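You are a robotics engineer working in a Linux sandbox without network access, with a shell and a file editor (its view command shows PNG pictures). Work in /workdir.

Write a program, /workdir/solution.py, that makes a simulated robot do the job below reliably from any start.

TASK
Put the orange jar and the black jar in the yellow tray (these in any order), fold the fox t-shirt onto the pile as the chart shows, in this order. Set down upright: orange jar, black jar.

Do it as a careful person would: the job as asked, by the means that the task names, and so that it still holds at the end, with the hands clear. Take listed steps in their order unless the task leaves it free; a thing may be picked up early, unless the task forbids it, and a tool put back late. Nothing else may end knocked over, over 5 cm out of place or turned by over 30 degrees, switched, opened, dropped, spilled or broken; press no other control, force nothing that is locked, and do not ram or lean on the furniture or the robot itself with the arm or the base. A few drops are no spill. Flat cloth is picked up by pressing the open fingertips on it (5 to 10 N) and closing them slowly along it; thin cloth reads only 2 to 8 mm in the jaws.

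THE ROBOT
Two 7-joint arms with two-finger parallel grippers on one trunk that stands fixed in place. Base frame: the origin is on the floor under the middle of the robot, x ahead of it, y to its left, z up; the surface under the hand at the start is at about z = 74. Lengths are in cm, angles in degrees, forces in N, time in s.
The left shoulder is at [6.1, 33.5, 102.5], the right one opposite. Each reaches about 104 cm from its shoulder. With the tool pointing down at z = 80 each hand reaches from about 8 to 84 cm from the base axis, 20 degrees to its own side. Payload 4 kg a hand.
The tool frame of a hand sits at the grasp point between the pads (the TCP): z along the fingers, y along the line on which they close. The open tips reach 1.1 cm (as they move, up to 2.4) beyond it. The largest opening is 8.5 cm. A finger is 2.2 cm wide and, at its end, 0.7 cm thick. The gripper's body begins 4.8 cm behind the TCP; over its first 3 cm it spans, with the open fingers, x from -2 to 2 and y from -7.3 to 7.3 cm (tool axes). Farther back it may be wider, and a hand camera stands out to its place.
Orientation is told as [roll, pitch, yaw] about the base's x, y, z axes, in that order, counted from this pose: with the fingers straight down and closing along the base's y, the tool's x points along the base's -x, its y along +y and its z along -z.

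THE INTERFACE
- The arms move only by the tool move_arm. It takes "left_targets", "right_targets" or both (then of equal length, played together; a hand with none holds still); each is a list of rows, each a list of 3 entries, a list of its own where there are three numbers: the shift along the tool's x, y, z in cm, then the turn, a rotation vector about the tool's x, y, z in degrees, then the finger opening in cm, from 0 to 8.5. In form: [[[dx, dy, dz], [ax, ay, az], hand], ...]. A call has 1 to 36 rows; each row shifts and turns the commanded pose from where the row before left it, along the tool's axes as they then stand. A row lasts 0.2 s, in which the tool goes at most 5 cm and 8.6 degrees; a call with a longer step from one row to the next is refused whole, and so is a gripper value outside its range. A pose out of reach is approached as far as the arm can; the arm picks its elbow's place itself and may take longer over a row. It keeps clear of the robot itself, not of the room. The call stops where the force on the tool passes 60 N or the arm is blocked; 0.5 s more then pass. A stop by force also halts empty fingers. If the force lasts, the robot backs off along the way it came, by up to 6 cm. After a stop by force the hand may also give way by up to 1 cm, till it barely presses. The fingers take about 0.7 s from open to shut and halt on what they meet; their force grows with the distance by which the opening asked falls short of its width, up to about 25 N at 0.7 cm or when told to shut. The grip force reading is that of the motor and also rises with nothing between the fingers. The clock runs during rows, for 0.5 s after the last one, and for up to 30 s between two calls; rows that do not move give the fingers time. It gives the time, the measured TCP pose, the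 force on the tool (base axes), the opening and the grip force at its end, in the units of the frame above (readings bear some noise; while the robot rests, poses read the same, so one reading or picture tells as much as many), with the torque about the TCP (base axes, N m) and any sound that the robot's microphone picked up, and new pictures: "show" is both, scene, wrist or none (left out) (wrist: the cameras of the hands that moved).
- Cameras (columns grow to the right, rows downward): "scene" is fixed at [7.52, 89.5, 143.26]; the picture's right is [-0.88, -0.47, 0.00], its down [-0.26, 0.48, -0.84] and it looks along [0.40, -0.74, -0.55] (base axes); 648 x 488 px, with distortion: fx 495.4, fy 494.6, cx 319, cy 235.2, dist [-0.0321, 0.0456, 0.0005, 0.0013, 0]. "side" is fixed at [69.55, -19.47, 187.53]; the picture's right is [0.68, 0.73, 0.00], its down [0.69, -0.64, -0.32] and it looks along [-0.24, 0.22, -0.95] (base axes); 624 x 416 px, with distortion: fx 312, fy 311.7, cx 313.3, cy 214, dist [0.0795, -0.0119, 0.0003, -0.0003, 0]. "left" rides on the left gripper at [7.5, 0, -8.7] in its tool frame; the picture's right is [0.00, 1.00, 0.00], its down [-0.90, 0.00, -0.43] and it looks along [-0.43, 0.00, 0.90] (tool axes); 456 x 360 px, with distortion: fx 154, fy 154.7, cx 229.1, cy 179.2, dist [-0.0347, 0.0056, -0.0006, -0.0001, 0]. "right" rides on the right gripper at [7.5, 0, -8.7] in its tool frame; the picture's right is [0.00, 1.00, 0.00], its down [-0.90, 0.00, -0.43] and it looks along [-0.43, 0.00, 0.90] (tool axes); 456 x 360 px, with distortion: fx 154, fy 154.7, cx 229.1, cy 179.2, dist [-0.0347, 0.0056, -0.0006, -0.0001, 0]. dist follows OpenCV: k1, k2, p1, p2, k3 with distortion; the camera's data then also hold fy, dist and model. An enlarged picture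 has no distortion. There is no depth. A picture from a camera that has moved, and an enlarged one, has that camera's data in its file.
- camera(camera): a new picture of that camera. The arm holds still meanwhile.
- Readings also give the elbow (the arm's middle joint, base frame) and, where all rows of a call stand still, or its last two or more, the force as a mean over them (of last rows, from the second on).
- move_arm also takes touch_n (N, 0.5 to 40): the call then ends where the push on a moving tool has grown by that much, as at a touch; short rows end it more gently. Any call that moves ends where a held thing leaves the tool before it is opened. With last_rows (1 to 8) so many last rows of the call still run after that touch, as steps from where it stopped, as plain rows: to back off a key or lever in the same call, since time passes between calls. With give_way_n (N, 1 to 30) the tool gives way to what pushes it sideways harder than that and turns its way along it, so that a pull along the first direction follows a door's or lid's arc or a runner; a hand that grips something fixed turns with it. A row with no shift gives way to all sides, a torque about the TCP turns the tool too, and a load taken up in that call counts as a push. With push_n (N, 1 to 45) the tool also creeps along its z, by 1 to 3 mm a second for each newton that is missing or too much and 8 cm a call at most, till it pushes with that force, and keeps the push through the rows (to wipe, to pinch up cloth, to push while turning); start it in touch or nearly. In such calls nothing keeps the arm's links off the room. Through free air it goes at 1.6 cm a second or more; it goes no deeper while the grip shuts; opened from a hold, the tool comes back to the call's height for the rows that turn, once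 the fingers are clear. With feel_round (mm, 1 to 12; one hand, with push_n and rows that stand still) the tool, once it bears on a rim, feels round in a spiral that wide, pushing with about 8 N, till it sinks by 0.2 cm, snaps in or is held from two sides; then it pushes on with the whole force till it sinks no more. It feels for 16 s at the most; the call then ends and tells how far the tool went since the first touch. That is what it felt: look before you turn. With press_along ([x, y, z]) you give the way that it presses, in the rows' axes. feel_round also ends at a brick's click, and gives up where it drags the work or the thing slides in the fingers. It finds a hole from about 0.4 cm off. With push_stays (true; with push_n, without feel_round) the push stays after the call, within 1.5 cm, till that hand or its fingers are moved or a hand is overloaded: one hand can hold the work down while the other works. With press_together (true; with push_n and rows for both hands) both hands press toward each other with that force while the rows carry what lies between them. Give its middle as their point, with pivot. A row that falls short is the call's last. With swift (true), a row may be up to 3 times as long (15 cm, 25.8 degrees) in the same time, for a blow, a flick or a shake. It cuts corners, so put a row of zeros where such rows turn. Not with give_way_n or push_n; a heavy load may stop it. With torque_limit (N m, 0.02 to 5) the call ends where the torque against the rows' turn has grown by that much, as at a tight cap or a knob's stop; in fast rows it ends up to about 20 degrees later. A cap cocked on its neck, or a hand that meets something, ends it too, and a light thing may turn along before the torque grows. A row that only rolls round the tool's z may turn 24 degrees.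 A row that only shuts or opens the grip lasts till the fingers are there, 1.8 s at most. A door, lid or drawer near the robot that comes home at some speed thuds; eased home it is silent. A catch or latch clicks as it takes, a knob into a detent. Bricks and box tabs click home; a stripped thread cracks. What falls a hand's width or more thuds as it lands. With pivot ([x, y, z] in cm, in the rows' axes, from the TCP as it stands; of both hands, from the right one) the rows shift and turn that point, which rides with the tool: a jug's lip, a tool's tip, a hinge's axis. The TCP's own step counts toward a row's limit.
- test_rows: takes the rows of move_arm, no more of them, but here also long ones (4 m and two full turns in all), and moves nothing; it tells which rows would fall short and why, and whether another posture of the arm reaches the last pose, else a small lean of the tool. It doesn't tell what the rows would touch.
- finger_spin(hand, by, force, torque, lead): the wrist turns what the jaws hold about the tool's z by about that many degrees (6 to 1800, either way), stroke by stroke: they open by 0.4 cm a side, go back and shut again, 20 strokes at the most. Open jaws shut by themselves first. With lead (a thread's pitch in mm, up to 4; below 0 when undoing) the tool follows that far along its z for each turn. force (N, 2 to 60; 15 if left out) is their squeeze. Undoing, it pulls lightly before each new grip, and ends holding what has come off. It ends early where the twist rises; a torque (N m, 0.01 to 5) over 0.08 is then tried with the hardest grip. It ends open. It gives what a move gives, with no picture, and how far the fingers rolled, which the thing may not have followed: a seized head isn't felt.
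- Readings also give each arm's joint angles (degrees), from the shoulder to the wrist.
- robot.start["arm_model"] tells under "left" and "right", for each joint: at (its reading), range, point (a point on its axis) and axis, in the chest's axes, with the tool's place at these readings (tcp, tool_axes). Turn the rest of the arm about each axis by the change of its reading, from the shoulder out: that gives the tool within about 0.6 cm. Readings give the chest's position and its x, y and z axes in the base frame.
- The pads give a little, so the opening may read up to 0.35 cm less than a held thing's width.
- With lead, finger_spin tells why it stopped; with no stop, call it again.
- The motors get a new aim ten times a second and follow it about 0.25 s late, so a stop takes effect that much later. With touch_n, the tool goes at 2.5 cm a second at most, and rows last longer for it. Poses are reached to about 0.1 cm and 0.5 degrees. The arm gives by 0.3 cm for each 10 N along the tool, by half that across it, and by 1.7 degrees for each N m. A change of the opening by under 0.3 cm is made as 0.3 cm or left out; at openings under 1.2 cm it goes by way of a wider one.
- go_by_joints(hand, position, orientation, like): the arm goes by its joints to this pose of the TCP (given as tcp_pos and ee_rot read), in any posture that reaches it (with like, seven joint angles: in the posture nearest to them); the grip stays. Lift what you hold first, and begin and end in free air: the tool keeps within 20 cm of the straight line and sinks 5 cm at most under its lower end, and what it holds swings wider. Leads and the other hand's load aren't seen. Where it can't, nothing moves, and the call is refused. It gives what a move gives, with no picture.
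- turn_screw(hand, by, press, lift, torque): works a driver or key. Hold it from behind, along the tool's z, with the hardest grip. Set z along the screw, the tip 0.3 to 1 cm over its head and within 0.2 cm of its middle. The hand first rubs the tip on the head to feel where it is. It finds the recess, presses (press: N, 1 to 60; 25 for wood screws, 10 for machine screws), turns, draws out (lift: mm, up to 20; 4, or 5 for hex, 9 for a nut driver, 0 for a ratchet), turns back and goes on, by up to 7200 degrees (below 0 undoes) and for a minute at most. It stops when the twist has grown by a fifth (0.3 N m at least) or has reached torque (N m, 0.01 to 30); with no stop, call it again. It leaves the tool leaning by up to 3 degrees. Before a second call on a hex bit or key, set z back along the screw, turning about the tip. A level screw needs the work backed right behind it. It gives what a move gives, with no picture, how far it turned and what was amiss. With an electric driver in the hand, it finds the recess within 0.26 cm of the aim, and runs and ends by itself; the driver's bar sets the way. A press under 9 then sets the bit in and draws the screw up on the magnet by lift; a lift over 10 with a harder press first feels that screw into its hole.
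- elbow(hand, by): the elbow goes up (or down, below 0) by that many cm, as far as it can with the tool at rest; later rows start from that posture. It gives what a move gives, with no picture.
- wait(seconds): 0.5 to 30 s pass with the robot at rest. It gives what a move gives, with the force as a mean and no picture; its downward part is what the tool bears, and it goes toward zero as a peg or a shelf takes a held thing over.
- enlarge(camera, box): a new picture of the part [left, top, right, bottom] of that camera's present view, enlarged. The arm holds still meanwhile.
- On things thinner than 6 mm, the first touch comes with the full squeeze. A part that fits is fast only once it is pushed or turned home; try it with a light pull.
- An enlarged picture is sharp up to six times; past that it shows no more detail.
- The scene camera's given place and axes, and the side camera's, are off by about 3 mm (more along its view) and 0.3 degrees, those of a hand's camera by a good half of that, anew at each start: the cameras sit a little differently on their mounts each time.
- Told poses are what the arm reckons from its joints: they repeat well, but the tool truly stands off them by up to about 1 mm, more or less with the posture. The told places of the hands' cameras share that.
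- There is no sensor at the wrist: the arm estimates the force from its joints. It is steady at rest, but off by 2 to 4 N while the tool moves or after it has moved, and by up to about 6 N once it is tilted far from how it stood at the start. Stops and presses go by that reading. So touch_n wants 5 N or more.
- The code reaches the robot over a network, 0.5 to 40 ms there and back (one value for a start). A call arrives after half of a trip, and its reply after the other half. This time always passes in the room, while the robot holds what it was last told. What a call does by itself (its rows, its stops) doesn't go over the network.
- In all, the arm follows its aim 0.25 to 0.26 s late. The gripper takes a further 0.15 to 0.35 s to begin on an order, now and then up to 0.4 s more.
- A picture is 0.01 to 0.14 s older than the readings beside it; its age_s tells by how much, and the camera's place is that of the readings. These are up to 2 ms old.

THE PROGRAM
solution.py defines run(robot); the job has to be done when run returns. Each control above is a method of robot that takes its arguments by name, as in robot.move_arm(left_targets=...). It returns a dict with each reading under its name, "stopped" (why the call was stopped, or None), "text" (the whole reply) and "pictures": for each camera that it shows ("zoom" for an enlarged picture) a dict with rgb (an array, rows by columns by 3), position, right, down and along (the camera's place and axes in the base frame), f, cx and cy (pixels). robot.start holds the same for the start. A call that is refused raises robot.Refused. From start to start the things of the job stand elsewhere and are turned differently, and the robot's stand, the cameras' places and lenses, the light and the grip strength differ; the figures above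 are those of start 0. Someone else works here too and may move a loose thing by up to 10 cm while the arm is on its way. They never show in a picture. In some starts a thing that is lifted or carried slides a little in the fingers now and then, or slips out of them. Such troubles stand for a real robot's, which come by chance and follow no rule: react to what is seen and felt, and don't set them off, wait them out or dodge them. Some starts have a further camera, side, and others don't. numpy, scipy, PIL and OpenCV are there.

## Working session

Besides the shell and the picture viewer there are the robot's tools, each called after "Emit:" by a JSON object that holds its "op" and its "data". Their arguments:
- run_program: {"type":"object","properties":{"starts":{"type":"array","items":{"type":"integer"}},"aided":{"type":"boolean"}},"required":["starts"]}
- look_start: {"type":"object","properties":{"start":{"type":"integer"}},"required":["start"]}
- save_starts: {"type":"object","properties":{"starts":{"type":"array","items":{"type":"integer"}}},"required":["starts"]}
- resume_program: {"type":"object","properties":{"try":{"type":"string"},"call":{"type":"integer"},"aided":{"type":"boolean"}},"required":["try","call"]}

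Start 0 reads:
t: 0.0
left_tcp_pos: [49.26, 43.51, 106.81]
left_ee_rot: [0.0, 0.0, 0.0]
left_ft_force: [0.0, 0.0, 0.0]
left_ft_torque: [0.0, 0.0, 0.0]
left_width: 8.53
left_grip_force: 0.2
left_joint angles: [13.8, 20.9, 41.0, 80.9, -13.6, 83.2, -153.1]
left_elbow: [21.09, 29.99, 141.59]
right_tcp_pos: [45.41, -7.23, 110.26]
right_ee_rot: [0.0, 0.0, 0.0]
right_ft_force: [0.0, 0.0, 0.0]
right_ft_torque: [0.0, 0.0, 0.0]
right_width: 8.53
right_grip_force: 0.1
right_joint angles: [20.6, 23.3, -20.4, 68.2, 7.9, 89.9, 140.5]
right_elbow: [21.6, -27.71, 141.2]
chest position: [-0.0, 0.0, 102.49]
chest axes: [[1.0, 0.0, 0.0], [0.0, 1.0, 0.0], [0.0, 0.0, 1.0]]
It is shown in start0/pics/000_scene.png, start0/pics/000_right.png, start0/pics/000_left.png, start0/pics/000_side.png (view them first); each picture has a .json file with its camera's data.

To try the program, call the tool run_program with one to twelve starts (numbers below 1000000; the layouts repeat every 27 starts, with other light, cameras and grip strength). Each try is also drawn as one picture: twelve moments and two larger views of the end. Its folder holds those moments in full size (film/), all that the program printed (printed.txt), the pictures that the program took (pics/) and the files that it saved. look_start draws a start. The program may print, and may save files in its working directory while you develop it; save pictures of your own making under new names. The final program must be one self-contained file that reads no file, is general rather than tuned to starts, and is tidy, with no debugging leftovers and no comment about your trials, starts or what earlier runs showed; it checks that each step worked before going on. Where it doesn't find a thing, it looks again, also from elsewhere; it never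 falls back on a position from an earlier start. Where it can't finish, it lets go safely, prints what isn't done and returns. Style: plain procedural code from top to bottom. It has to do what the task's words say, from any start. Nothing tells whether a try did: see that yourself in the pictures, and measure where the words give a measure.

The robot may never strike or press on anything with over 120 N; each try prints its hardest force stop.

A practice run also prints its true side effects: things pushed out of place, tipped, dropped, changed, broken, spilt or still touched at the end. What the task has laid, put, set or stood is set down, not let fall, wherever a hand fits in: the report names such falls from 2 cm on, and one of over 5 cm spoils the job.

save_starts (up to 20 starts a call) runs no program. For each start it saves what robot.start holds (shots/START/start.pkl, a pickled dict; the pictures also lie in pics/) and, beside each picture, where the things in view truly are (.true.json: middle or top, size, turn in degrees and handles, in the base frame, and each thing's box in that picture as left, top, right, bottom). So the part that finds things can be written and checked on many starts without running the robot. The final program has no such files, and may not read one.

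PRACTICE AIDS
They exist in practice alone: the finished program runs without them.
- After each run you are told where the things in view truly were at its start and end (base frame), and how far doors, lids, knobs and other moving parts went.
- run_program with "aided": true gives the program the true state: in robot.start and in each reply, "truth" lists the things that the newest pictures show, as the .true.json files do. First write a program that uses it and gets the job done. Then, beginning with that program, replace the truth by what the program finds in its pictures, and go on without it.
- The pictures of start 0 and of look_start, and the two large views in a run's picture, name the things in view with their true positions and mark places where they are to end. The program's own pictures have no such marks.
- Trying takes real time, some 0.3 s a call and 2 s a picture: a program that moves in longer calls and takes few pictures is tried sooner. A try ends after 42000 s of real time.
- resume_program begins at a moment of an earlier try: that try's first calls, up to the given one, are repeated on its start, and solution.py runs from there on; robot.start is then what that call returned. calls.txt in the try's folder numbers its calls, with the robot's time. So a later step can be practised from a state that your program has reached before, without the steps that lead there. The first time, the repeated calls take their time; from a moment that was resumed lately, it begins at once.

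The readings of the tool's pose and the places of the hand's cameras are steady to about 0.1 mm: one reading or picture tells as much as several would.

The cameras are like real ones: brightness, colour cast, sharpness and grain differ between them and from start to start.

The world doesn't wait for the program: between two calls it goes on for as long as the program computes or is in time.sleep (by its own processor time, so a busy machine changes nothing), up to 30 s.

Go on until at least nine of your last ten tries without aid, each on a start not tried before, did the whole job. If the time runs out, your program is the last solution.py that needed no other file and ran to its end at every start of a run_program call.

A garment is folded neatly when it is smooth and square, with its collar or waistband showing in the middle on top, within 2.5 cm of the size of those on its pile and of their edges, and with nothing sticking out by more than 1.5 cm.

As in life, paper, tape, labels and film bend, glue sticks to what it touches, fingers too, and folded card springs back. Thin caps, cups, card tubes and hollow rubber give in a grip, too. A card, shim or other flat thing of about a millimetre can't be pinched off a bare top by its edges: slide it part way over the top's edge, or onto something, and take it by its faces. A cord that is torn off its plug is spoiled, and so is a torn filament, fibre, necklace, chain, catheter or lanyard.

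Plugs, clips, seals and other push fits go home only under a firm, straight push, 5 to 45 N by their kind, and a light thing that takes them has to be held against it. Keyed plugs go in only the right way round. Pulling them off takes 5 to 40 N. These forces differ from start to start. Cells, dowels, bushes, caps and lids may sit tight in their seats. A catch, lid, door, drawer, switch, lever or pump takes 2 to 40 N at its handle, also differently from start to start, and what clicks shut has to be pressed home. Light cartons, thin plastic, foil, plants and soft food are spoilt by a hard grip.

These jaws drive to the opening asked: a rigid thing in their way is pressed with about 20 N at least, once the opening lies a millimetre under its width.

```bash
cd /workdir; ls -laR . | head -60; for f in start0/pics/*.json; do echo $f; cat $f; echo; done; nproc; free -g; python3 -c "import cv2, numpy, scipy; print(cv2.__version__, numpy.__version__, scipy.__version__)"; pip list 2>/dev/null
```

```text
.:
total 16
drwxr-xr-x  4 agent agent 4096 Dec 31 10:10 .
drwxr-xr-x 22 root  root  4096 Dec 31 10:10 ..
drwxr-xr-x  2 agent agent 4096 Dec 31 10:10 pics
drwxr-xr-x  3 agent agent 4096 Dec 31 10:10 start0

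./pics:
total 8
drwxr-xr-x 2 agent agent 4096 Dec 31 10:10 .
drwxr-xr-x 4 agent agent 4096 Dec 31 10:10 ..

./start0:
total 12
drwxr-xr-x 3 agent agent 4096 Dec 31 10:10 .
drwxr-xr-x 4 agent agent 4096 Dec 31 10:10 ..
drwxr-xr-x 2 agent agent 4096 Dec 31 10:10 pics

./start0/pics:
total 1184
drwxr-xr-x 2 agent agent   4096 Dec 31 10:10 .
drwxr-xr-x 3 agent agent   4096 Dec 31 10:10 ..
-rw-r--r-- 1 agent agent    273 Jan  1  1970 000_left.json
-rw-r--r-- 1 agent agent 174506 Jan  1  1970 000_left.png
-rw-r--r-- 1 agent agent    273 Jan  1  1970 000_right.json
-rw-r--r-- 1 agent agent 246005 Jan  1  1970 000_right.png
-rw-r--r-- 1 agent agent    273 Jan  1  1970 000_scene.json
-rw-r--r-- 1 agent agent 377711 Jan  1  1970 000_scene.png
-rw-r--r-- 1 agent agent    275 Jan  1  1970 000_side.json
-rw-r--r-- 1 agent agent 380766 Jan  1  1970 000_side.png
start0/pics/000_left.json
{"position": [41.59, 43.52, 115.55], "right": [-0.0006, 1.0, 0.0008], "down": [0.9027, 0.0003, 0.4303], "along": [0.4303, 0.0009, -0.9027], "f": 154.0, "cx": 229.1, "cy": 179.2, "fy": 154.7, "dist": [-0.0347, 0.0056, -0.0006, -0.0001, 0], "model": "radial", "age_s": 0.043}
start0/pics/000_right.json
{"position": [37.91, -7.09, 118.94], "right": [-0.0007, 1.0, 0.0012], "down": [0.9029, 0.0002, 0.4297], "along": [0.4297, 0.0013, -0.9029], "f": 154.0, "cx": 229.1, "cy": 179.2, "fy": 154.7, "dist": [-0.0347, 0.0056, -0.0006, -0.0001, 0], "model": "radial", "age_s": 0.047}
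start0/pics/000_scene.json
{"position": [7.52, 89.5, 143.26], "right": [-0.8808, -0.4734, 0.0], "down": [-0.2592, 0.4823, -0.8368], "along": [0.3962, -0.7371, -0.5476], "f": 495.4, "cx": 319.0, "cy": 235.2, "fy": 494.6, "dist": [-0.0321, 0.0456, 0.0005, 0.0013, 0], "model": "radial", "age_s": 0.089}
start0/pics/000_side.json
{"position": [69.55, -19.47, 187.53], "right": [0.6807, 0.7326, 0.0], "down": [0.6934, -0.6442, -0.3229], "along": [-0.2365, 0.2198, -0.9464], "f": 312.0, "cx": 313.3, "cy": 214.0, "fy": 311.7, "dist": [0.0795, -0.0119, 0.0003, -0.0003, 0], "model": "radial", "age_s": 0.059}
2
               total        used        free      shared  buff/cache   available
Mem:               3           0           3           0           0           3
Swap:              0           0           0
4.12.0 2.3.5 1.16.1
```

View /workdir/start0/pics/000_scene.png

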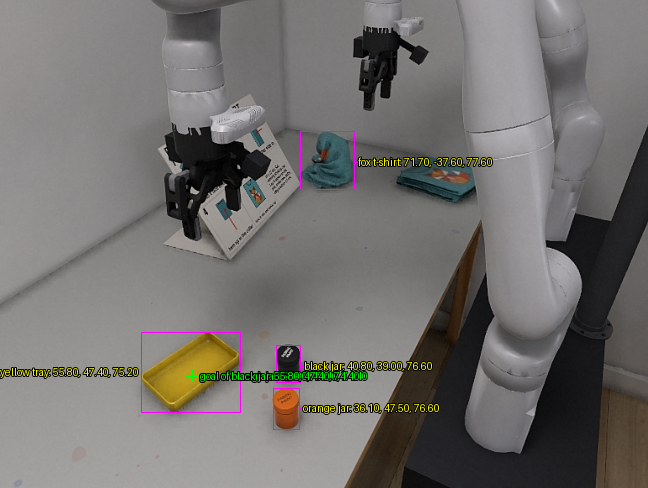

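View /workdir/start0/pics/000_side.png

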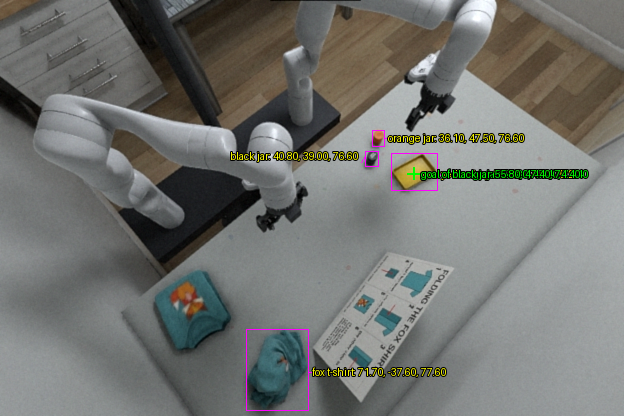

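View /workdir/start0/pics/000_left.png

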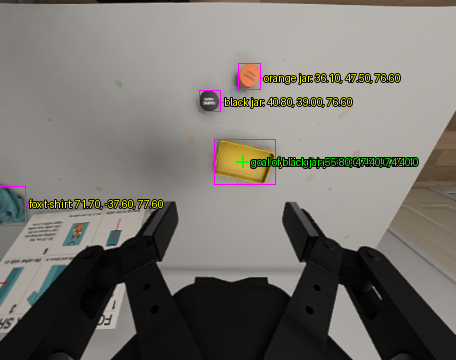

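View /workdir/start0/pics/000_right.png

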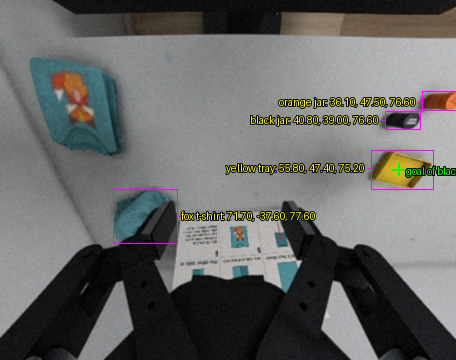

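Emit:
{"op": "save_starts", "data": {"starts": [0,1,2,3,4,5,6,7,8,9,10,11,12,13]}}

```text
shots/0: start.pkl, pics/000_scene.true.json, pics/000_right.true.json, pics/000_left.true.json, pics/000_side.true.json
shots/1: start.pkl, pics/000_scene.true.json, pics/000_right.true.json, pics/000_left.true.json, pics/000_side.true.json
shots/2: start.pkl, pics/000_scene.true.json, pics/000_right.true.json, pics/000_left.true.json, pics/000_side.true.json
shots/3: start.pkl, pics/000_scene.true.json, pics/000_right.true.json, pics/000_left.true.json, pics/000_side.true.json
shots/4: start.pkl, pics/000_scene.true.json, pics/000_right.true.json, pics/000_left.true.json, pics/000_side.true.json
shots/5: start.pkl, pics/000_scene.true.json, pics/000_right.true.json, pics/000_left.true.json, pics/000_side.true.json
shots/6: start.pkl, pics/000_scene.true.json, pics/000_right.true.json, pics/000_left.true.json, pics/000_side.true.json
shots/7: start.pkl, pics/000_scene.true.json, pics/000_right.true.json, pics/000_left.true.json, pics/000_side.true.json
shots/8: start.pkl, pics/000_scene.true.json, pics/000_right.true.json, pics/000_left.true.json, pics/000_side.true.json
shots/9: start.pkl, pics/000_scene.true.json, pics/000_right.true.json, pics/000_left.true.json, pics/000_side.true.json
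shots/10: start.pkl, pics/000_scene.true.json, pics/000_right.true.json, pics/000_left.true.json, pics/000_side.true.json
shots/11: start.pkl, pics/000_scene.true.json, pics/000_right.true.json, pics/000_left.true.json, pics/000_side.true.json
shots/12: start.pkl, pics/000_scene.true.json, pics/000_right.true.json, pics/000_left.true.json, pics/000_side.true.json
shots/13: start.pkl, pics/000_scene.true.json, pics/000_right.true.json, pics/000_left.true.json, pics/000_side.true.json
```

Emit:
{"op": "save_starts", "data": {"starts": [14,15,16,17,18,19,20,21,22,23,24,25,26,27,28,29]}}

```text
shots/14: start.pkl, pics/000_scene.true.json, pics/000_right.true.json, pics/000_left.true.json, pics/000_side.true.json
shots/15: start.pkl, pics/000_scene.true.json, pics/000_right.true.json, pics/000_left.true.json, pics/000_side.true.json
shots/16: start.pkl, pics/000_scene.true.json, pics/000_right.true.json, pics/000_left.true.json, pics/000_side.true.json
shots/17: start.pkl, pics/000_scene.true.json, pics/000_right.true.json, pics/000_left.true.json, pics/000_side.true.json
shots/18: start.pkl, pics/000_scene.true.json, pics/000_right.true.json, pics/000_left.true.json, pics/000_side.true.json
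shots/19: start.pkl, pics/000_scene.true.json, pics/000_right.true.json, pics/000_left.true.json, pics/000_side.true.json
shots/20: start.pkl, pics/000_scene.true.json, pics/000_right.true.json, pics/000_left.true.json, pics/000_side.true.json
shots/21: start.pkl, pics/000_scene.true.json, pics/000_right.true.json, pics/000_left.true.json, pics/000_side.true.json
shots/22: start.pkl, pics/000_scene.true.json, pics/000_right.true.json, pics/000_left.true.json, pics/000_side.true.json
shots/23: start.pkl, pics/000_scene.true.json, pics/000_right.true.json, pics/000_left.true.json, pics/000_side.true.json
shots/24: start.pkl, pics/000_scene.true.json, pics/000_right.true.json, pics/000_left.true.json, pics/000_side.true.json
shots/25: start.pkl, pics/000_scene.true.json, pics/000_right.true.json, pics/000_left.true.json, pics/000_side.true.json
shots/26: start.pkl, pics/000_scene.true.json, pics/000_right.true.json, pics/000_left.true.json, pics/000_side.true.json
shots/27: start.pkl, pics/000_scene.true.json, pics/000_right.true.json, pics/000_left.true.json, pics/000_side.true.json
shots/28: start.pkl, pics/000_scene.true.json, pics/000_right.true.json, pics/000_left.true.json, pics/000_side.true.json
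shots/29: start.pkl, pics/000_scene.true.json, pics/000_right.true.json, pics/000_left.true.json, pics/000_side.true.json
```

```bash
cd /workdir; mkdir -p dev tmp; cat > dev/summ.py <<'E'
import pickle, json, numpy as np, cv2
for s in range(30):
    d=pickle.load(open(f'shots/{s}/start.pkl','rb'))
    th={}
    for c in d['pictures']:
        for t in json.load(open(f'shots/{s}/pics/000_{c}.true.json'))['things']: th[t['name']]=t
    print(s, list(d['pictures']), 'L',d['left_tcp_pos'],'R',d['right_tcp_pos'], d['chest position'])
    print('   scene',d['pictures']['scene']['position'],d['pictures']['scene']['along'], 'side', d['pictures']['side']['position'] if 'side' in d['pictures'] else None)
    for n,t in th.items():
        print('     ',n,{k:v for k,v in t.items() if k not in('name','box','corners','tilt','own_corners')})
E
python3 dev/summ.py | head -100
cat > dev/mont.py <<'E'
import pickle, json, numpy as np, cv2
for cam in ['side','scene']:
  for k in range(3):
    ims=[]
    for s in range(k*9,k*9+9):
        d=pickle.load(open(f'shots/{s}/start.pkl','rb'))
        im=cv2.resize(d['pictures'][cam]['rgb'],(624,416) if cam=='side' else (648,488))[:,:,::-1].copy()
        cv2.putText(im,str(s),(10,30),0,1,(0,0,255),2)
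        ims.append(im)
    cv2.imwrite(f'tmp/m_{cam}{k}.jpg',np.vstack([np.hstack(ims[i:i+3]) for i in (0,3,6)]))
E
python3 dev/mont.py
```

```text
0 ['scene', 'right', 'left', 'side'] L [49.26, 43.51, 106.81] R [45.41, -7.23, 110.26] [-0.0, 0.0, 102.49]
   scene [  7.52  89.5  143.26] [ 0.3962 -0.7371 -0.5476] side [ 69.55 -19.47 187.53]
      orange jar {'centre': [36.1, 47.5, 76.6], 'size': [4.1, 4.1, 5.3], 'yaw': -117.0, 'foot_top_z': [74.0, 79.3]}
      jar tray {'top': [55.8, 47.4, 74.4], 'size': [14.4, 8.9], 'yaw': -103.0}
      black jar {'centre': [40.8, 39.0, 76.6], 'size': [4.1, 4.1, 5.3], 'yaw': -89.0, 'foot_top_z': [74.0, 79.3]}
      fox t-shirt {'centre': [71.7, -37.6, 77.6], 'top_z': 86.5, 'lies_open': 0.19, 'neck': [78.9, -41.8, 74.5]}
      yellow tray {'centre': [55.8, 47.4, 75.2], 'size': [15.0, 9.5, 2.5], 'yaw': -103.0, 'foot_top_z': [74.0, 76.5]}
1 ['scene', 'right', 'left', 'side'] L [49.27, 38.8, 104.9] R [45.58, -6.18, 101.26] [-0.0, -0.0, 102.48]
   scene [ 43.34  74.53 172.39] [-0.0291 -0.6004 -0.7992] side [ 76.6  -38.65 220.73]
      orange jar {'centre': [34.4, 45.2, 76.6], 'size': [4.1, 4.1, 5.3], 'yaw': -81.0, 'foot_top_z': [74.0, 79.3]}
      jar tray {'top': [53.0, 44.2, 74.4], 'size': [14.4, 8.9], 'yaw': -70.0}
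      black jar {'centre': [38.9, 37.1, 76.6], 'size': [4.1, 4.1, 5.3], 'yaw': -84.0, 'foot_top_z': [74.0, 79.3]}
      fox t-shirt {'centre': [69.6, -37.7, 77.6], 'top_z': 86.5, 'lies_open': 0.2, 'neck': [77.6, -35.5, 74.5]}
      yellow tray {'centre': [53.0, 44.2, 75.2], 'size': [15.0, 9.5, 2.5], 'yaw': -70.0, 'foot_top_z': [74.0, 76.5]}
2 ['scene', 'right', 'left', 'side'] L [48.49, 24.55, 106.39] R [43.34, -15.35, 108.03] [-0.01, -0.0, 102.48]
   scene [ 85.72  65.74 157.46] [-0.4532 -0.5694 -0.6859] side [ 15.69 -22.67 191.18]
      orange jar {'centre': [34.7, 37.3, 76.6], 'size': [4.1, 4.1, 5.3], 'yaw': -104.0, 'foot_top_z': [74.0, 79.3]}
      jar tray {'top': [53.1, 33.2, 74.4], 'size': [14.4, 8.9], 'yaw': -66.0}
      black jar {'centre': [37.5, 25.4, 76.6], 'size': [4.1, 4.1, 5.3], 'yaw': -68.0, 'foot_top_z': [74.0, 79.3]}
      fox t-shirt {'centre': [71.6, -51.2, 77.6], 'top_z': 86.5, 'lies_open': 0.19, 'neck': [79.6, -53.5, 74.5]}
      yellow tray {'centre': [53.1, 33.2, 75.2], 'size': [15.0, 9.5, 2.5], 'yaw': -66.0, 'foot_top_z': [74.0, 76.5]}
      folded shirt {'centre': [44.5, -34.1, 75.0], 'size': [18.9, 22.9, 2.1], 'yaw': -94.0, 'foot_top_z': [73.8, 76.2]}
3 ['scene', 'right', 'left', 'side'] L [43.3, 15.38, 107.72] R [51.03, -18.62, 103.59] [-0.01, -0.0, 102.47]
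   scene [ 92.88  54.84 148.29] [-0.5187 -0.5769 -0.6309] side [ 22.05 -38.83 181.75]
      orange jar {'centre': [34.2, 33.6, 76.6], 'size': [4.1, 4.1, 5.3], 'yaw': -88.0, 'foot_top_z': [74.0, 79.3]}
      jar tray {'top': [53.3, 26.6, 74.4], 'size': [14.4, 8.9], 'yaw': -117.0}
      black jar {'centre': [39.2, 27.5, 76.6], 'size': [4.1, 4.1, 5.3], 'yaw': -74.0, 'foot_top_z': [74.0, 79.3]}
      fox t-shirt {'centre': [71.6, -41.9, 77.6], 'top_z': 86.5, 'lies_open': 0.19, 'neck': [79.8, -43.1, 74.5]}
      folded shirt {'centre': [39.5, -38.0, 75.0], 'size': [18.9, 22.9, 2.1], 'yaw': -98.0, 'foot_top_z': [73.8, 76.2]}
      yellow tray {'centre': [53.3, 26.6, 75.2], 'size': [15.0, 9.5, 2.5], 'yaw': -117.0, 'foot_top_z': [74.0, 76.5]}
      folding chart {'centre': [86.1, -4.3, 87.3], 'size': [42.0, 19.3, 26.5], 'yaw': -77.0, 'foot_top_z': [74.0, 100.5]}
4 ['scene', 'right', 'left', 'side'] L [37.69, 0.75, 110.89] R [47.47, -41.01, 103.96] [-0.0, 0.01, 102.47]
   scene [-16.18  35.38 150.85] [ 0.6102 -0.4517 -0.6509] side [ 57.78 -21.68 227.87]
      orange jar {'centre': [35.5, 18.4, 76.6], 'size': [4.1, 4.1, 5.3], 'yaw': -84.0, 'foot_top_z': [74.0, 79.3]}
      jar tray {'top': [57.6, 5.1, 74.4], 'size': [14.4, 8.9], 'yaw': -110.0}
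      black jar {'centre': [39.9, 10.0, 76.6], 'size': [4.1, 4.1, 5.3], 'yaw': -59.0, 'foot_top_z': [74.0, 79.3]}
      fox t-shirt {'centre': [70.7, -67.5, 77.6], 'top_z': 86.5, 'lies_open': 0.19, 'neck': [78.9, -68.9, 74.5]}
      folded shirt {'centre': [41.0, -70.1, 75.0], 'size': [18.9, 22.9, 2.1], 'yaw': -99.0, 'foot_top_z': [73.8, 76.2]}
      folding chart {'centre': [81.7, -32.1, 87.3], 'size': [42.0, 19.3, 26.5], 'yaw': -92.0, 'foot_top_z': [74.0, 100.5]}
      yellow tray {'centre': [57.6, 5.1, 75.2], 'size': [15.0, 9.5, 2.5], 'yaw': -110.0, 'foot_top_z': [74.0, 76.5]}
5 ['scene', 'right', 'left', 'side'] L [43.64, 32.44, 109.97] R [37.36, -4.44, 110.52] [-0.01, -0.01, 102.47]
   scene [ 40.86  83.98 158.6 ] [-0.0434 -0.7053 -0.7076] side [ 18.52 -16.38 187.8 ]
      orange jar {'centre': [34.5, 45.2, 76.6], 'size': [4.1, 4.1, 5.3], 'yaw': -75.0, 'foot_top_z': [74.0, 79.3]}
      jar tray {'top': [53.8, 42.6, 74.4], 'size': [14.4, 8.9], 'yaw': -118.0}
      black jar {'centre': [41.2, 39.1, 76.6], 'size': [4.1, 4.1, 5.3], 'yaw': -97.0, 'foot_top_z': [74.0, 79.3]}
      fox t-shirt {'centre': [73.2, -32.7, 77.6], 'top_z': 86.5, 'lies_open': 0.19, 'neck': [81.1, -35.3, 74.5]}
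      yellow tray {'centre': [53.8, 42.6, 75.2], 'size': [15.0, 9.5, 2.5], 'yaw': -118.0, 'foot_top_z': [74.0, 76.5]}
6 ['scene', 'right', 'left', 'side'] L [42.52, 41.44, 107.52] R [37.56, 1.36, 104.32] [0.0, -0.0, 102.48]
   scene [  5.88 135.06 219.03] [ 0.2822 -0.6259 -0.727 ] side [ 25.13  -9.31 185.03]
      orange jar {'centre': [38.2, 62.0, 76.6], 'size': [4.1, 4.1, 5.3], 'yaw': -103.0, 'foot_top_z': [74.0, 79.3]}
      jar tray {'top': [58.1, 49.7, 74.4], 'size': [14.4, 8.9], 'yaw': -119.0}
      black jar {'centre': [42.5, 51.2, 76.6], 'size': [4.1, 4.1, 5.3], 'yaw': -103.0, 'foot_top_z': [74.0, 79.3]}
      fox t-shirt {'centre': [73.4, -16.1, 77.6], 'top_z': 86.5, 'lies_open': 0.19, 'neck': [80.6, -20.3, 74.5]}
      yellow tray {'centre': [58.1, 49.7, 75.2], 'size': [15.0, 9.5, 2.5], 'yaw': -119.0, 'foot_top_z': [74.0, 76.5]}
      folded shirt {'centre': [43.4, -23.7, 75.0], 'size': [18.9, 22.9, 2.1], 'yaw': -89.0, 'foot_top_z': [73.8, 76.2]}
7 ['scene', 'right', 'left', 'side'] L [50.19, 35.22, 102.2] R [52.91, -12.19, 101.32] [0.01, 0.0, 102.49]
   scene [ -2.52  82.86 144.81] [ 0.5158 -0.5905 -0.6207] side [ 47.99  44.57 186.86]
      orange jar {'centre': [33.8, 47.5, 76.6], 'size': [4.1, 4.1, 5.3], 'yaw': -97.0, 'foot_top_z': [74.0, 79.3]}
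      jar tray {'top': [58.1, 43.6, 74.4], 'size': [14.4, 8.9], 'yaw': -67.0}
      black jar {'centre': [38.3, 37.1, 76.6], 'size': [4.1, 4.1, 5.3], 'yaw': -104.0, 'foot_top_z': [74.0, 79.3]}
      fox t-shirt {'centre': [68.8, -32.5, 77.6], 'top_z': 86.5, 'lies_open': 0.2, 'neck': [76.1, -36.5, 74.5]}
      yellow tray {'centre': [58.1, 43.6, 75.2], 'size': [15.0, 9.5, 2.5], 'yaw': -67.0, 'foot_top_z': [74.0, 76.5]}
      folding chart {'centre': [79.2, -1.6, 87.3], 'size': [42.0, 19.3, 26.5], 'yaw': -101.0, 'foot_top_z': [74.0, 100.5]}
      folded shirt {'centre': [41.2, -45.2, 75.0], 'size': [18.9, 22.9, 2.1], 'yaw': -70.0, 'foot_top_z': [73.8, 76.2]}
8 ['scene', 'right', 'left', 'side'] L [43.37, 46.96, 111.69] R [37.6, -0.98, 110.73] [-0.01, -0.0, 102.48]
   scene [-16.25  73.09 141.99] [ 0.7171 -0.4364 -0.5434] side [ 38.54 -18.14 186.16]
      orange jar {'centre': [41.2, 57.2, 76.6], 'size': [4.1, 4.1, 5.3], 'yaw': -80.0, 'foot_top_z': [74.0, 79.3]}
      jar tray {'top': [57.6, 55.0, 74.4], 'size': [14.4, 8.9], 'yaw': -71.0}
      black jar {'centre': [43.7, 48.6, 76.6], 'size': [4.1, 4.1, 5.3], 'yaw': -93.0, 'foot_top_z': [74.0, 79.3]}
      fox t-shirt {'centre': [73.7, -29.8, 77.6], 'top_z': 86.5, 'lies_open': 0.2, 'neck': [81.0, -33.8, 74.5]}
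      folded shirt {'centre': [47.1, -18.3, 75.0], 'size': [18.9, 22.9, 2.1], 'yaw': -103.0, 'foot_top_z': [73.8, 76.2]}
      yellow tray {'centre': [57.6, 55.0, 75.2], 'size': [15.0, 9.5, 2.5], 'yaw': -71.0, 'foot_top_z': [74.0, 76.5]}
9 ['scene', 'right', 'left', 'side'] L [37.6, 1.47, 111.47] R [42.28, -34.23, 109.72] [-0.0, -0.0, 102.47]
   scene [  6.06 -69.15 169.93] [ 0.4363  0.4591 -0.7739] side [ 70.07 -32.74 188.  ]
      orange jar {'centre': [36.5, 15.8, 76.6], 'size': [4.1, 4.1, 5.3], 'yaw': -111.0, 'foot_top_z': [74.0, 79.3]}
      jar tray {'top': [53.9, 15.8, 74.4], 'size': [14.4, 8.9], 'yaw': -78.0}
      black jar {'centre': [39.5, 5.6, 76.6], 'size': [4.1, 4.1, 5.3], 'yaw': -91.0, 'foot_top_z': [74.0, 79.3]}
      fox t-shirt {'centre': [66.0, -67.3, 77.6], 'top_z': 86.5, 'lies_open': 0.19, 'neck': [74.2, -68.8, 74.5]}
      yellow tray {'centre': [53.9, 15.8, 75.2], 'size': [15.0, 9.5, 2.5], 'yaw': -78.0, 'foot_top_z': [74.0, 76.5]}
10 ['scene', 'right', 'left', 'side'] L [49.67, 39.65, 106.16] R [43.98, -13.34, 109.01] [-0.01, 0.0, 102.48]
   scene [  3.41  83.33 151.39] [ 0.474  -0.6483 -0.5958] side [  9.38  53.72 218.32]
      orange jar {'centre': [36.2, 43.8, 76.6], 'size': [4.1, 4.1, 5.3], 'yaw': -94.0, 'foot_top_z': [74.0, 79.3]}
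      jar tray {'top': [57.7, 47.4, 74.4], 'size': [14.4, 8.9], 'yaw': -63.0}
      black jar {'centre': [41.1, 35.7, 76.6], 'size': [4.1, 4.1, 5.3], 'yaw': -69.0, 'foot_top_z': [74.0, 79.3]}
      fox t-shirt {'centre': [71.4, -35.7, 77.6], 'top_z': 86.5, 'lies_open': 0.2, 'neck': [79.1, -39.0, 74.5]}
      yellow tray {'centre': [57.7, 47.4, 75.2], 'size': [15.0, 9.5, 2.5], 'yaw': -63.0, 'foot_top_z': [74.0, 76.5]}
      folded shirt {'centre': [40.3, -30.5, 75.0], 'size': [18.9, 22.9, 2.1], 'yaw': -96.0, 'foot_top_z': [73.8, 76.2]}
11 ['scene', 'right', 'left', 'side'] L [50.88, 36.53, 106.83] R [52.32, -14.53, 102.89] [-0.02, -0.02, 102.48]
   scene [-30.   129.6  181.03] [ 0.4858 -0.6864 -0.5411] side [ 24.79 -37.25 216.7 ]
      orange jar {'centre': [41.4, 47.8, 76.6], 'size': [4.1, 4.1, 5.3], 'yaw': -81.0, 'foot_top_z': [74.0, 79.3]}
      jar tray {'top': [56.9, 34.8, 74.4], 'size': [14.4, 8.9], 'yaw': -84.0}
      black jar {'centre': [42.8, 35.3, 76.6], 'size': [4.1, 4.1, 5.3], 'yaw': -108.0, 'foot_top_z': [74.0, 79.3]}
      fox t-shirt {'centre': [76.6, -35.0, 77.6], 'top_z': 86.5, 'lies_open': 0.19, 'neck': [84.7, -33.0, 74.5]}
      folded shirt {'centre': [48.1, -31.9, 75.0], 'size': [18.9, 22.9, 2.1], 'yaw': -83.0, 'foot_top_z': [73.8, 76.2]}
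      yellow tray {'centre': [56.9, 34.8, 75.2], 'size': [15.0, 9.5, 2.5], 'yaw': -84.0, 'foot_top_z': [74.0, 76.5]}
12 ['scene', 'right', 'left', 'side'] L [48.26, 25.01, 104.91] R [44.26, -12.47, 105.14] [-0.0, -0.01, 102.47]
   scene [ 29.18 117.32 164.23] [ 0.1188 -0.8218 -0.5573] side [ 28.83 -10.63 192.22]
      orange jar {'centre': [38.1, 40.3, 76.6], 'size': [4.1, 4.1, 5.3], 'yaw': -88.0, 'foot_top_z': [74.0, 79.3]}
      jar tray {'top': [60.2, 38.0, 74.4], 'size': [14.4, 8.9], 'yaw': -86.0}
      black jar {'centre': [44.8, 31.8, 76.6], 'size': [4.1, 4.1, 5.3], 'yaw': -106.0, 'foot_top_z': [74.0, 79.3]}Traceback (most recent call last):
  File "/workdir/dev/summ.py", line 7, in <module>
    print(s, list(d['pictures']), 'L',d['left_tcp_pos'],'R',d['right_tcp_pos'], d['chest position'])
    ~~~~~^^^^^^^^^^^^^^^^^^^^^^^^^^^^^^^^^^^^^^^^^^^^^^^^^^^^^^^^^^^^^^^^^^^^^^^^^^^^^^^^^^^^^^^^^^^
BrokenPipeError: [Errno 32] Broken pipe
```

View /workdir/tmp/m_side0.jpg

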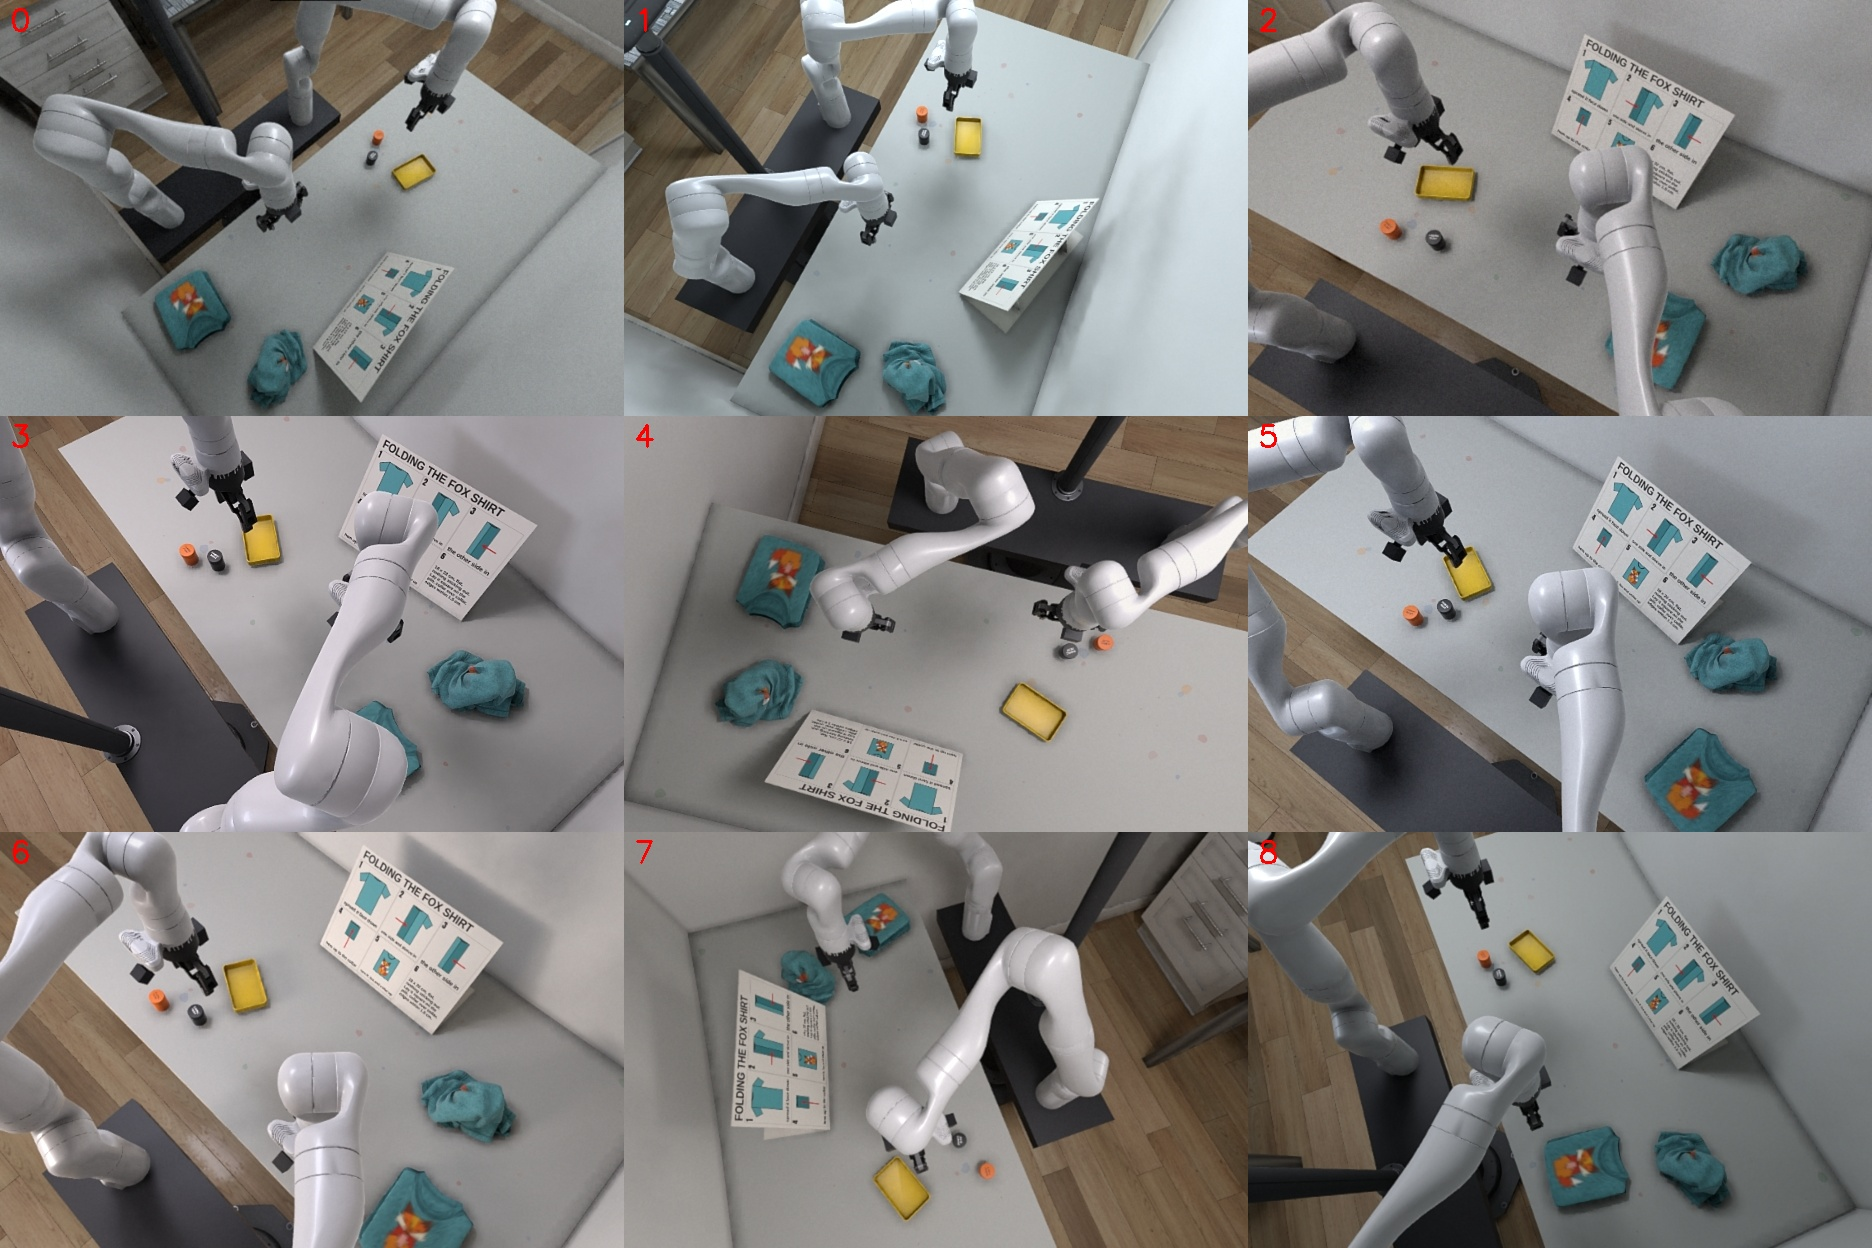

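```bash
cd /workdir; cat > dev/summ.py <<'E'
import pickle, json, numpy as np, cv2
for s in range(30):
    d=pickle.load(open(f'shots/{s}/start.pkl','rb'))
    th={}
    for c in d['pictures']:
        for t in json.load(open(f'shots/{s}/pics/000_{c}.true.json'))['things']: th[t['name']]=t
    f=lambda n:(th[n]['centre'][:2]+[th[n].get('yaw')]) if n in th else None
    t=th['fox t-shirt']; c=np.array(t['centre']); n=np.array(t['neck'])-c; a=np.arctan2(n[1],n[0]); R=np.array([[np.cos(a),np.sin(a)],[-np.sin(a),np.cos(a)]])
    print(s,len(d['pictures']),'tray',f('yellow tray'),'pile',f('folded shirt'),'chart',f('folding chart'),'heap',t['centre'][:2],round(np.degrees(a)), np.round((np.array(t['own_corners'])-c)[:,:2]@R.T,1).tolist())
E
python3 dev/summ.py
cat > solution.py <<'E'
import numpy as np, time
def run(robot):
    t=time.time()
    r=robot.go_by_joints(hand='right',position=[35,-55,115],orientation=[0,0,0])
    print(time.time()-t, r['text'])
    r=robot.enlarge(camera='side',box=[290,20,500,220])
    print(time.time()-t, r['text'], {k:(v if k!='rgb' else v.shape) for k,v in r['pictures']['zoom'].items()})
    r=robot.enlarge(camera='side',box=[330,110,460,215])
    r=robot.enlarge(camera='side',box=[300,40,430,160])
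    r=robot.enlarge(camera='right',box=[100,0,356,200])
    print(time.time()-t, r['text'], {k:(v if k!='rgb' else v.shape) for k,v in r['pictures']['zoom'].items()})
    print(r.get('truth'))
E
```

```text
0 4 tray [55.8, 47.4, -103.0] pile None chart None heap [71.7, -37.6] -30 [[-7.8, -1.1], [-0.8, 1.0], [6.1, -8.4], [-6.6, 7.4]]
1 4 tray [53.0, 44.2, -70.0] pile None chart None heap [69.6, -37.7] 15 [[-7.9, -1.1], [-0.9, 1.0], [6.1, -8.4], [-6.7, 7.3]]
2 4 tray [53.1, 33.2, -66.0] pile [44.5, -34.1, -94.0] chart None heap [71.6, -51.2] -16 [[-7.8, -1.1], [-0.8, 1.0], [6.0, -8.5], [-6.6, 7.5]]
3 4 tray [53.3, 26.6, -117.0] pile [39.5, -38.0, -98.0] chart [86.1, -4.3, -77.0] heap [71.6, -41.9] -8 [[-7.8, -1.2], [-0.9, 1.0], [6.1, -8.4], [-6.7, 7.3]]
4 4 tray [57.6, 5.1, -110.0] pile [41.0, -70.1, -99.0] chart [81.7, -32.1, -92.0] heap [70.7, -67.5] -10 [[-7.8, -1.1], [-0.9, 1.0], [6.1, -8.4], [-6.6, 7.4]]
5 4 tray [53.8, 42.6, -118.0] pile None chart None heap [73.2, -32.7] -18 [[-7.8, -1.1], [-0.9, 1.0], [6.0, -8.4], [-6.6, 7.4]]
6 4 tray [58.1, 49.7, -119.0] pile [43.4, -23.7, -89.0] chart None heap [73.4, -16.1] -30 [[-7.9, -1.2], [-0.8, 1.0], [6.1, -8.3], [-6.7, 7.3]]
7 4 tray [58.1, 43.6, -67.0] pile [41.2, -45.2, -70.0] chart [79.2, -1.6, -101.0] heap [68.8, -32.5] -29 [[-7.8, -1.1], [-0.8, 1.0], [6.0, -8.5], [-6.6, 7.4]]
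8 4 tray [57.6, 55.0, -71.0] pile [47.1, -18.3, -103.0] chart None heap [73.7, -29.8] -29 [[-7.8, -1.1], [-0.8, 1.0], [6.0, -8.5], [-6.6, 7.4]]
9 4 tray [53.9, 15.8, -78.0] pile None chart None heap [66.0, -67.3] -10 [[-7.8, -1.1], [-0.9, 1.0], [6.1, -8.4], [-6.6, 7.4]]
10 4 tray [57.7, 47.4, -63.0] pile [40.3, -30.5, -96.0] chart None heap [71.4, -35.7] -23 [[-7.8, -1.2], [-0.8, 0.9], [6.0, -8.5], [-6.6, 7.4]]
11 4 tray [56.9, 34.8, -84.0] pile [48.1, -31.9, -83.0] chart None heap [76.6, -35.0] 14 [[-7.8, -1.2], [-0.9, 0.9], [6.1, -8.4], [-6.7, 7.3]]
12 4 tray [60.2, 38.0, -86.0] pile [46.8, -31.2, -117.0] chart None heap [79.7, -36.5] 7 [[-7.8, -1.1], [-0.8, 1.0], [6.0, -8.4], [-6.7, 7.4]]
13 4 tray [53.4, 46.4, -70.0] pile [41.2, -37.6, -96.0] chart None heap [73.0, -31.1] -1 [[-7.8, -1.1], [-0.8, 1.1], [6.1, -8.4], [-6.6, 7.5]]
14 4 tray [56.9, 51.0, -86.0] pile [45.5, -16.2, -78.0] chart None heap [70.7, -23.5] -10 [[-7.8, -1.2], [-0.9, 1.0], [6.1, -8.4], [-6.7, 7.4]]
15 4 tray [57.6, 38.3, -109.0] pile [40.8, -33.7, -93.0] chart None heap [66.4, -47.2] -3 [[-7.8, -1.1], [-0.9, 1.0], [6.0, -8.5], [-6.7, 7.4]]
16 4 tray [53.6, 38.0, -63.0] pile [43.5, -42.5, -74.0] chart [89.0, -6.9, -89.0] heap [71.5, -37.0] -18 [[-7.8, -1.1], [-0.9, 1.0], [6.0, -8.4], [-6.6, 7.5]]
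17 4 tray None pile [49.2, -36.5, -82.0] chart None heap [77.4, -45.2] 10 [[-7.8, -1.1], [-0.8, 1.1], [6.1, -8.4], [-6.6, 7.5]]
18 4 tray [60.9, 34.9, -115.0] pile [48.4, -38.5, -108.0] chart [93.1, -3.5, -80.0] heap [78.3, -37.7] -8 [[-7.8, -1.0], [-0.9, 1.0], [6.0, -8.4], [-6.6, 7.4]]
19 4 tray [57.6, 32.7, -108.0] pile None chart None heap [80.7, -45.3] 10 [[-7.8, -1.1], [-0.8, 1.0], [6.1, -8.4], [-6.7, 7.4]]
20 4 tray [57.0, 19.5, -114.0] pile [42.3, -60.5, -108.0] chart [85.5, -21.6, -97.0] heap [71.2, -56.5] -23 [[-7.8, -1.1], [-0.8, 1.0], [6.1, -8.4], [-6.7, 7.4]]
21 4 tray [55.3, 34.1, -71.0] pile [41.7, -39.6, -70.0] chart None heap [70.5, -51.0] -14 [[-7.8, -1.2], [-0.8, 0.9], [6.1, -8.5], [-6.6, 7.3]]
22 4 tray [59.8, 45.4, -67.0] pile [46.6, -38.4, -81.0] chart None heap [73.3, -25.6] 6 [[-7.8, -1.1], [-0.8, 1.0], [6.0, -8.4], [-6.6, 7.5]]
23 4 tray [56.0, 42.6, -88.0] pile None chart None heap [68.7, -40.3] -24 [[-7.8, -1.2], [-0.9, 0.9], [6.1, -8.5], [-6.7, 7.3]]
24 4 tray [51.7, 18.7, -99.0] pile [37.7, -41.1, -67.0] chart [79.7, -9.3, -98.0] heap [64.8, -49.0] -5 [[-7.8, -1.1], [-0.9, 1.0], [5.9, -8.4], [-6.7, 7.5]]
25 4 tray [58.5, 48.2, -74.0] pile [42.1, -36.6, -65.0] chart None heap [74.7, -31.1] -5 [[-7.8, -1.1], [-0.9, 1.0], [6.0, -8.4], [-6.7, 7.5]]
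26 4 tray [55.9, 18.1, -56.0] pile None chart [85.9, -20.4, -79.0] heap [70.8, -56.8] -3 [[-7.8, -1.3], [-0.8, 1.0], [6.1, -8.4], [-6.8, 7.3]]
27 4 tray [55.8, 47.4, -103.0] pile None chart None heap [71.7, -37.6] -30 [[-7.8, -1.1], [-0.8, 1.0], [6.1, -8.4], [-6.6, 7.4]]
28 4 tray [53.0, 44.2, -70.0] pile None chart None heap [69.6, -37.7] 15 [[-7.9, -1.1], [-0.9, 1.0], [6.1, -8.4], [-6.7, 7.3]]
29 4 tray [53.1, 33.2, -66.0] pile [44.5, -34.1, -94.0] chart [88.5, -6.8, -98.0] heap [71.6, -51.2] -16 [[-7.8, -1.1], [-0.8, 1.0], [6.0, -8.5], [-6.6, 7.5]]
```

Emit:
{"op": "run_program", "data": {"starts": [2], "aided": true}}

```text
start 2: the program ran to its end; ended at 15 s after 5 calls; force stops 0; side effects: none; picture: runs/003_start2/film.png
truly, at the start (base frame, cm): orange jar middle [34.7, 37.3, 76.6], turned -104.0 degrees; jar tray top [53.1, 33.2, 74.4], turned -66.0 degrees; black jar middle [37.5, 25.4, 76.6], turned -68.0 degrees; fox t-shirt middle [71.6, -51.2, 77.6], its own corners (two of the hem, then the upper outer ends) [[63.8, -50.1, 74.2], [71.1, -50.0, 74.2], [75.0, -61.0, 74.1], [67.3, -42.2, 74.1]], the middle of its top edge [79.6, -53.5, 74.5], 19% lying open; yellow tray middle [53.1, 33.2, 75.2], turned -66.0 degrees; folded shirt middle [43.5, -34.3, 77.1], turned -91.0 degrees; folded shirt middle [44.5, -34.1, 75.0], turned -94.0 degrees
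truly, at the end (base frame, cm): orange jar middle [34.7, 37.3, 76.6], turned -104.0 degrees; jar tray top [53.1, 33.2, 74.4], turned -66.0 degrees; black jar middle [37.5, 25.4, 76.6], turned -68.0 degrees; fox t-shirt middle [71.6, -51.2, 77.6], its own corners (two of the hem, then the upper outer ends) [[63.8, -50.1, 74.2], [71.1, -50.0, 74.2], [75.0, -61.0, 74.1], [67.3, -42.2, 74.1]], the middle of its top edge [79.6, -53.5, 74.5], 19% lying open; yellow tray middle [53.1, 33.2, 75.2], turned -66.0 degrees; folded shirt middle [43.5, -34.3, 77.1], turned -91.0 degrees
21.3290855884552 t: 14.8
left_tcp_pos: [48.49, 24.54, 106.39]
left_ee_rot: [0.0, 0.0, 0.0]
left_ft_force: [-0.5, 0.0, 0.5]
left_ft_torque: [-0.05, -0.06, 0.02]
left_width: 8.53
left_grip_force: 0.1
left_joint angles: [-19.4, 23.0, -45.9, 81.6, 16.4, 82.3, 153.6]
left_elbow: [20.8, 39.0, 141.39]
right_tcp_pos: [34.99, -55.04, 115.02]
right_ee_rot: [0.0, 0.3, -0.2]
right_ft_force: [1.3, 1.1, -0.5]
right_ft_torque: [-0.09, 0.17, 0.2]
right_width: 8.53
right_grip_force: 0.0
right_joint angles: [-12.5, 7.0, 29.2, 80.6, -3.2, 93.4, -138.8]
right_elbow: [11.1, -34.8, 144.19]
chest position: [-0.01, -0.0, 102.48]
chest axes: [[1.0, 0.0, 0.0], [0.0, 1.0, 0.0], [0.0, 0.0, 1.0]]
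22.540095567703247 2.09 times; it has an f, cx and cy of its own {'position': array([ 15.69, -22.67, 191.18]), 'right': array([ 0.4711, -0.8821,  0.    ]), 'down': array([-0.8096, -0.4324, -0.3971]), 'along': array([ 0.3503,  0.1871, -0.9178]), 'f': 974.2, 'cx': 143.1, 'cy': 401.2, 'age_s': 0.029, 'rgb': (414, 624, 3)}
23.821701765060425 1.70 times; it has an f, cx and cy of its own {'position': array([ 27.58, -54.88, 123.74]), 'right': array([4.4e-03, 1.0e+00, 2.0e-04]), 'down': array([ 0.9051, -0.004 ,  0.4253]), 'along': array([ 0.4253, -0.0018, -0.9051]), 'f': 261.1, 'cx': 229.7, 'cy': 320.4, 'age_s': 0.04, 'rgb': (360, 456, 3)}
[{'name': 'orange jar', 'centre': [34.7, 37.3, 76.6], 'size': [4.1, 4.1, 5.3], 'yaw': -104.0, 'tilt': 0, 'foot_top_z': [74.0, 79.3]}, {'name': 'jar tray', 'top': [53.1, 33.2, 74.4], 'size': [14.4, 8.9], 'yaw': -66.0}, {'name': 'black jar', 'centre': [37.5, 25.4, 76.6], 'size': [4.1, 4.1, 5.3], 'yaw': -68.0, 'tilt': 0, 'foot_top_z': [74.0, 79.3]}, {'name': 'fox t-shirt', 'centre': [71.6, -51.2, 77.6], 'corners': [[62.8, -44.3, 74.9], [75.3, -62.3, 74.5], [80.4, -55.1, 75.3], [66.9, -40.2, 74.6]], 'top_z': 86.5, 'own_corners': [[63.8, -50.1, 74.2], [71.1, -50.0, 74.2], [75.0, -61.0, 74.1], [67.3, -42.2, 74.1]], 'lies_open': 0.19, 'neck': [79.6, -53.5, 74.5]}, {'name': 'yellow tray', 'centre': [53.1, 33.2, 75.2], 'size': [15.0, 9.5, 2.5], 'yaw': -66.0, 'tilt': 0, 'foot_top_z': [74.0, 76.5]}, {'name': 'folded shirt', 'centre': [43.5, -34.3, 77.1], 'size': [18.9, 22.9, 2.1], 'yaw': -91.0, 'tilt': 0, 'foot_top_z': [76.1, 78.2]}]
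```

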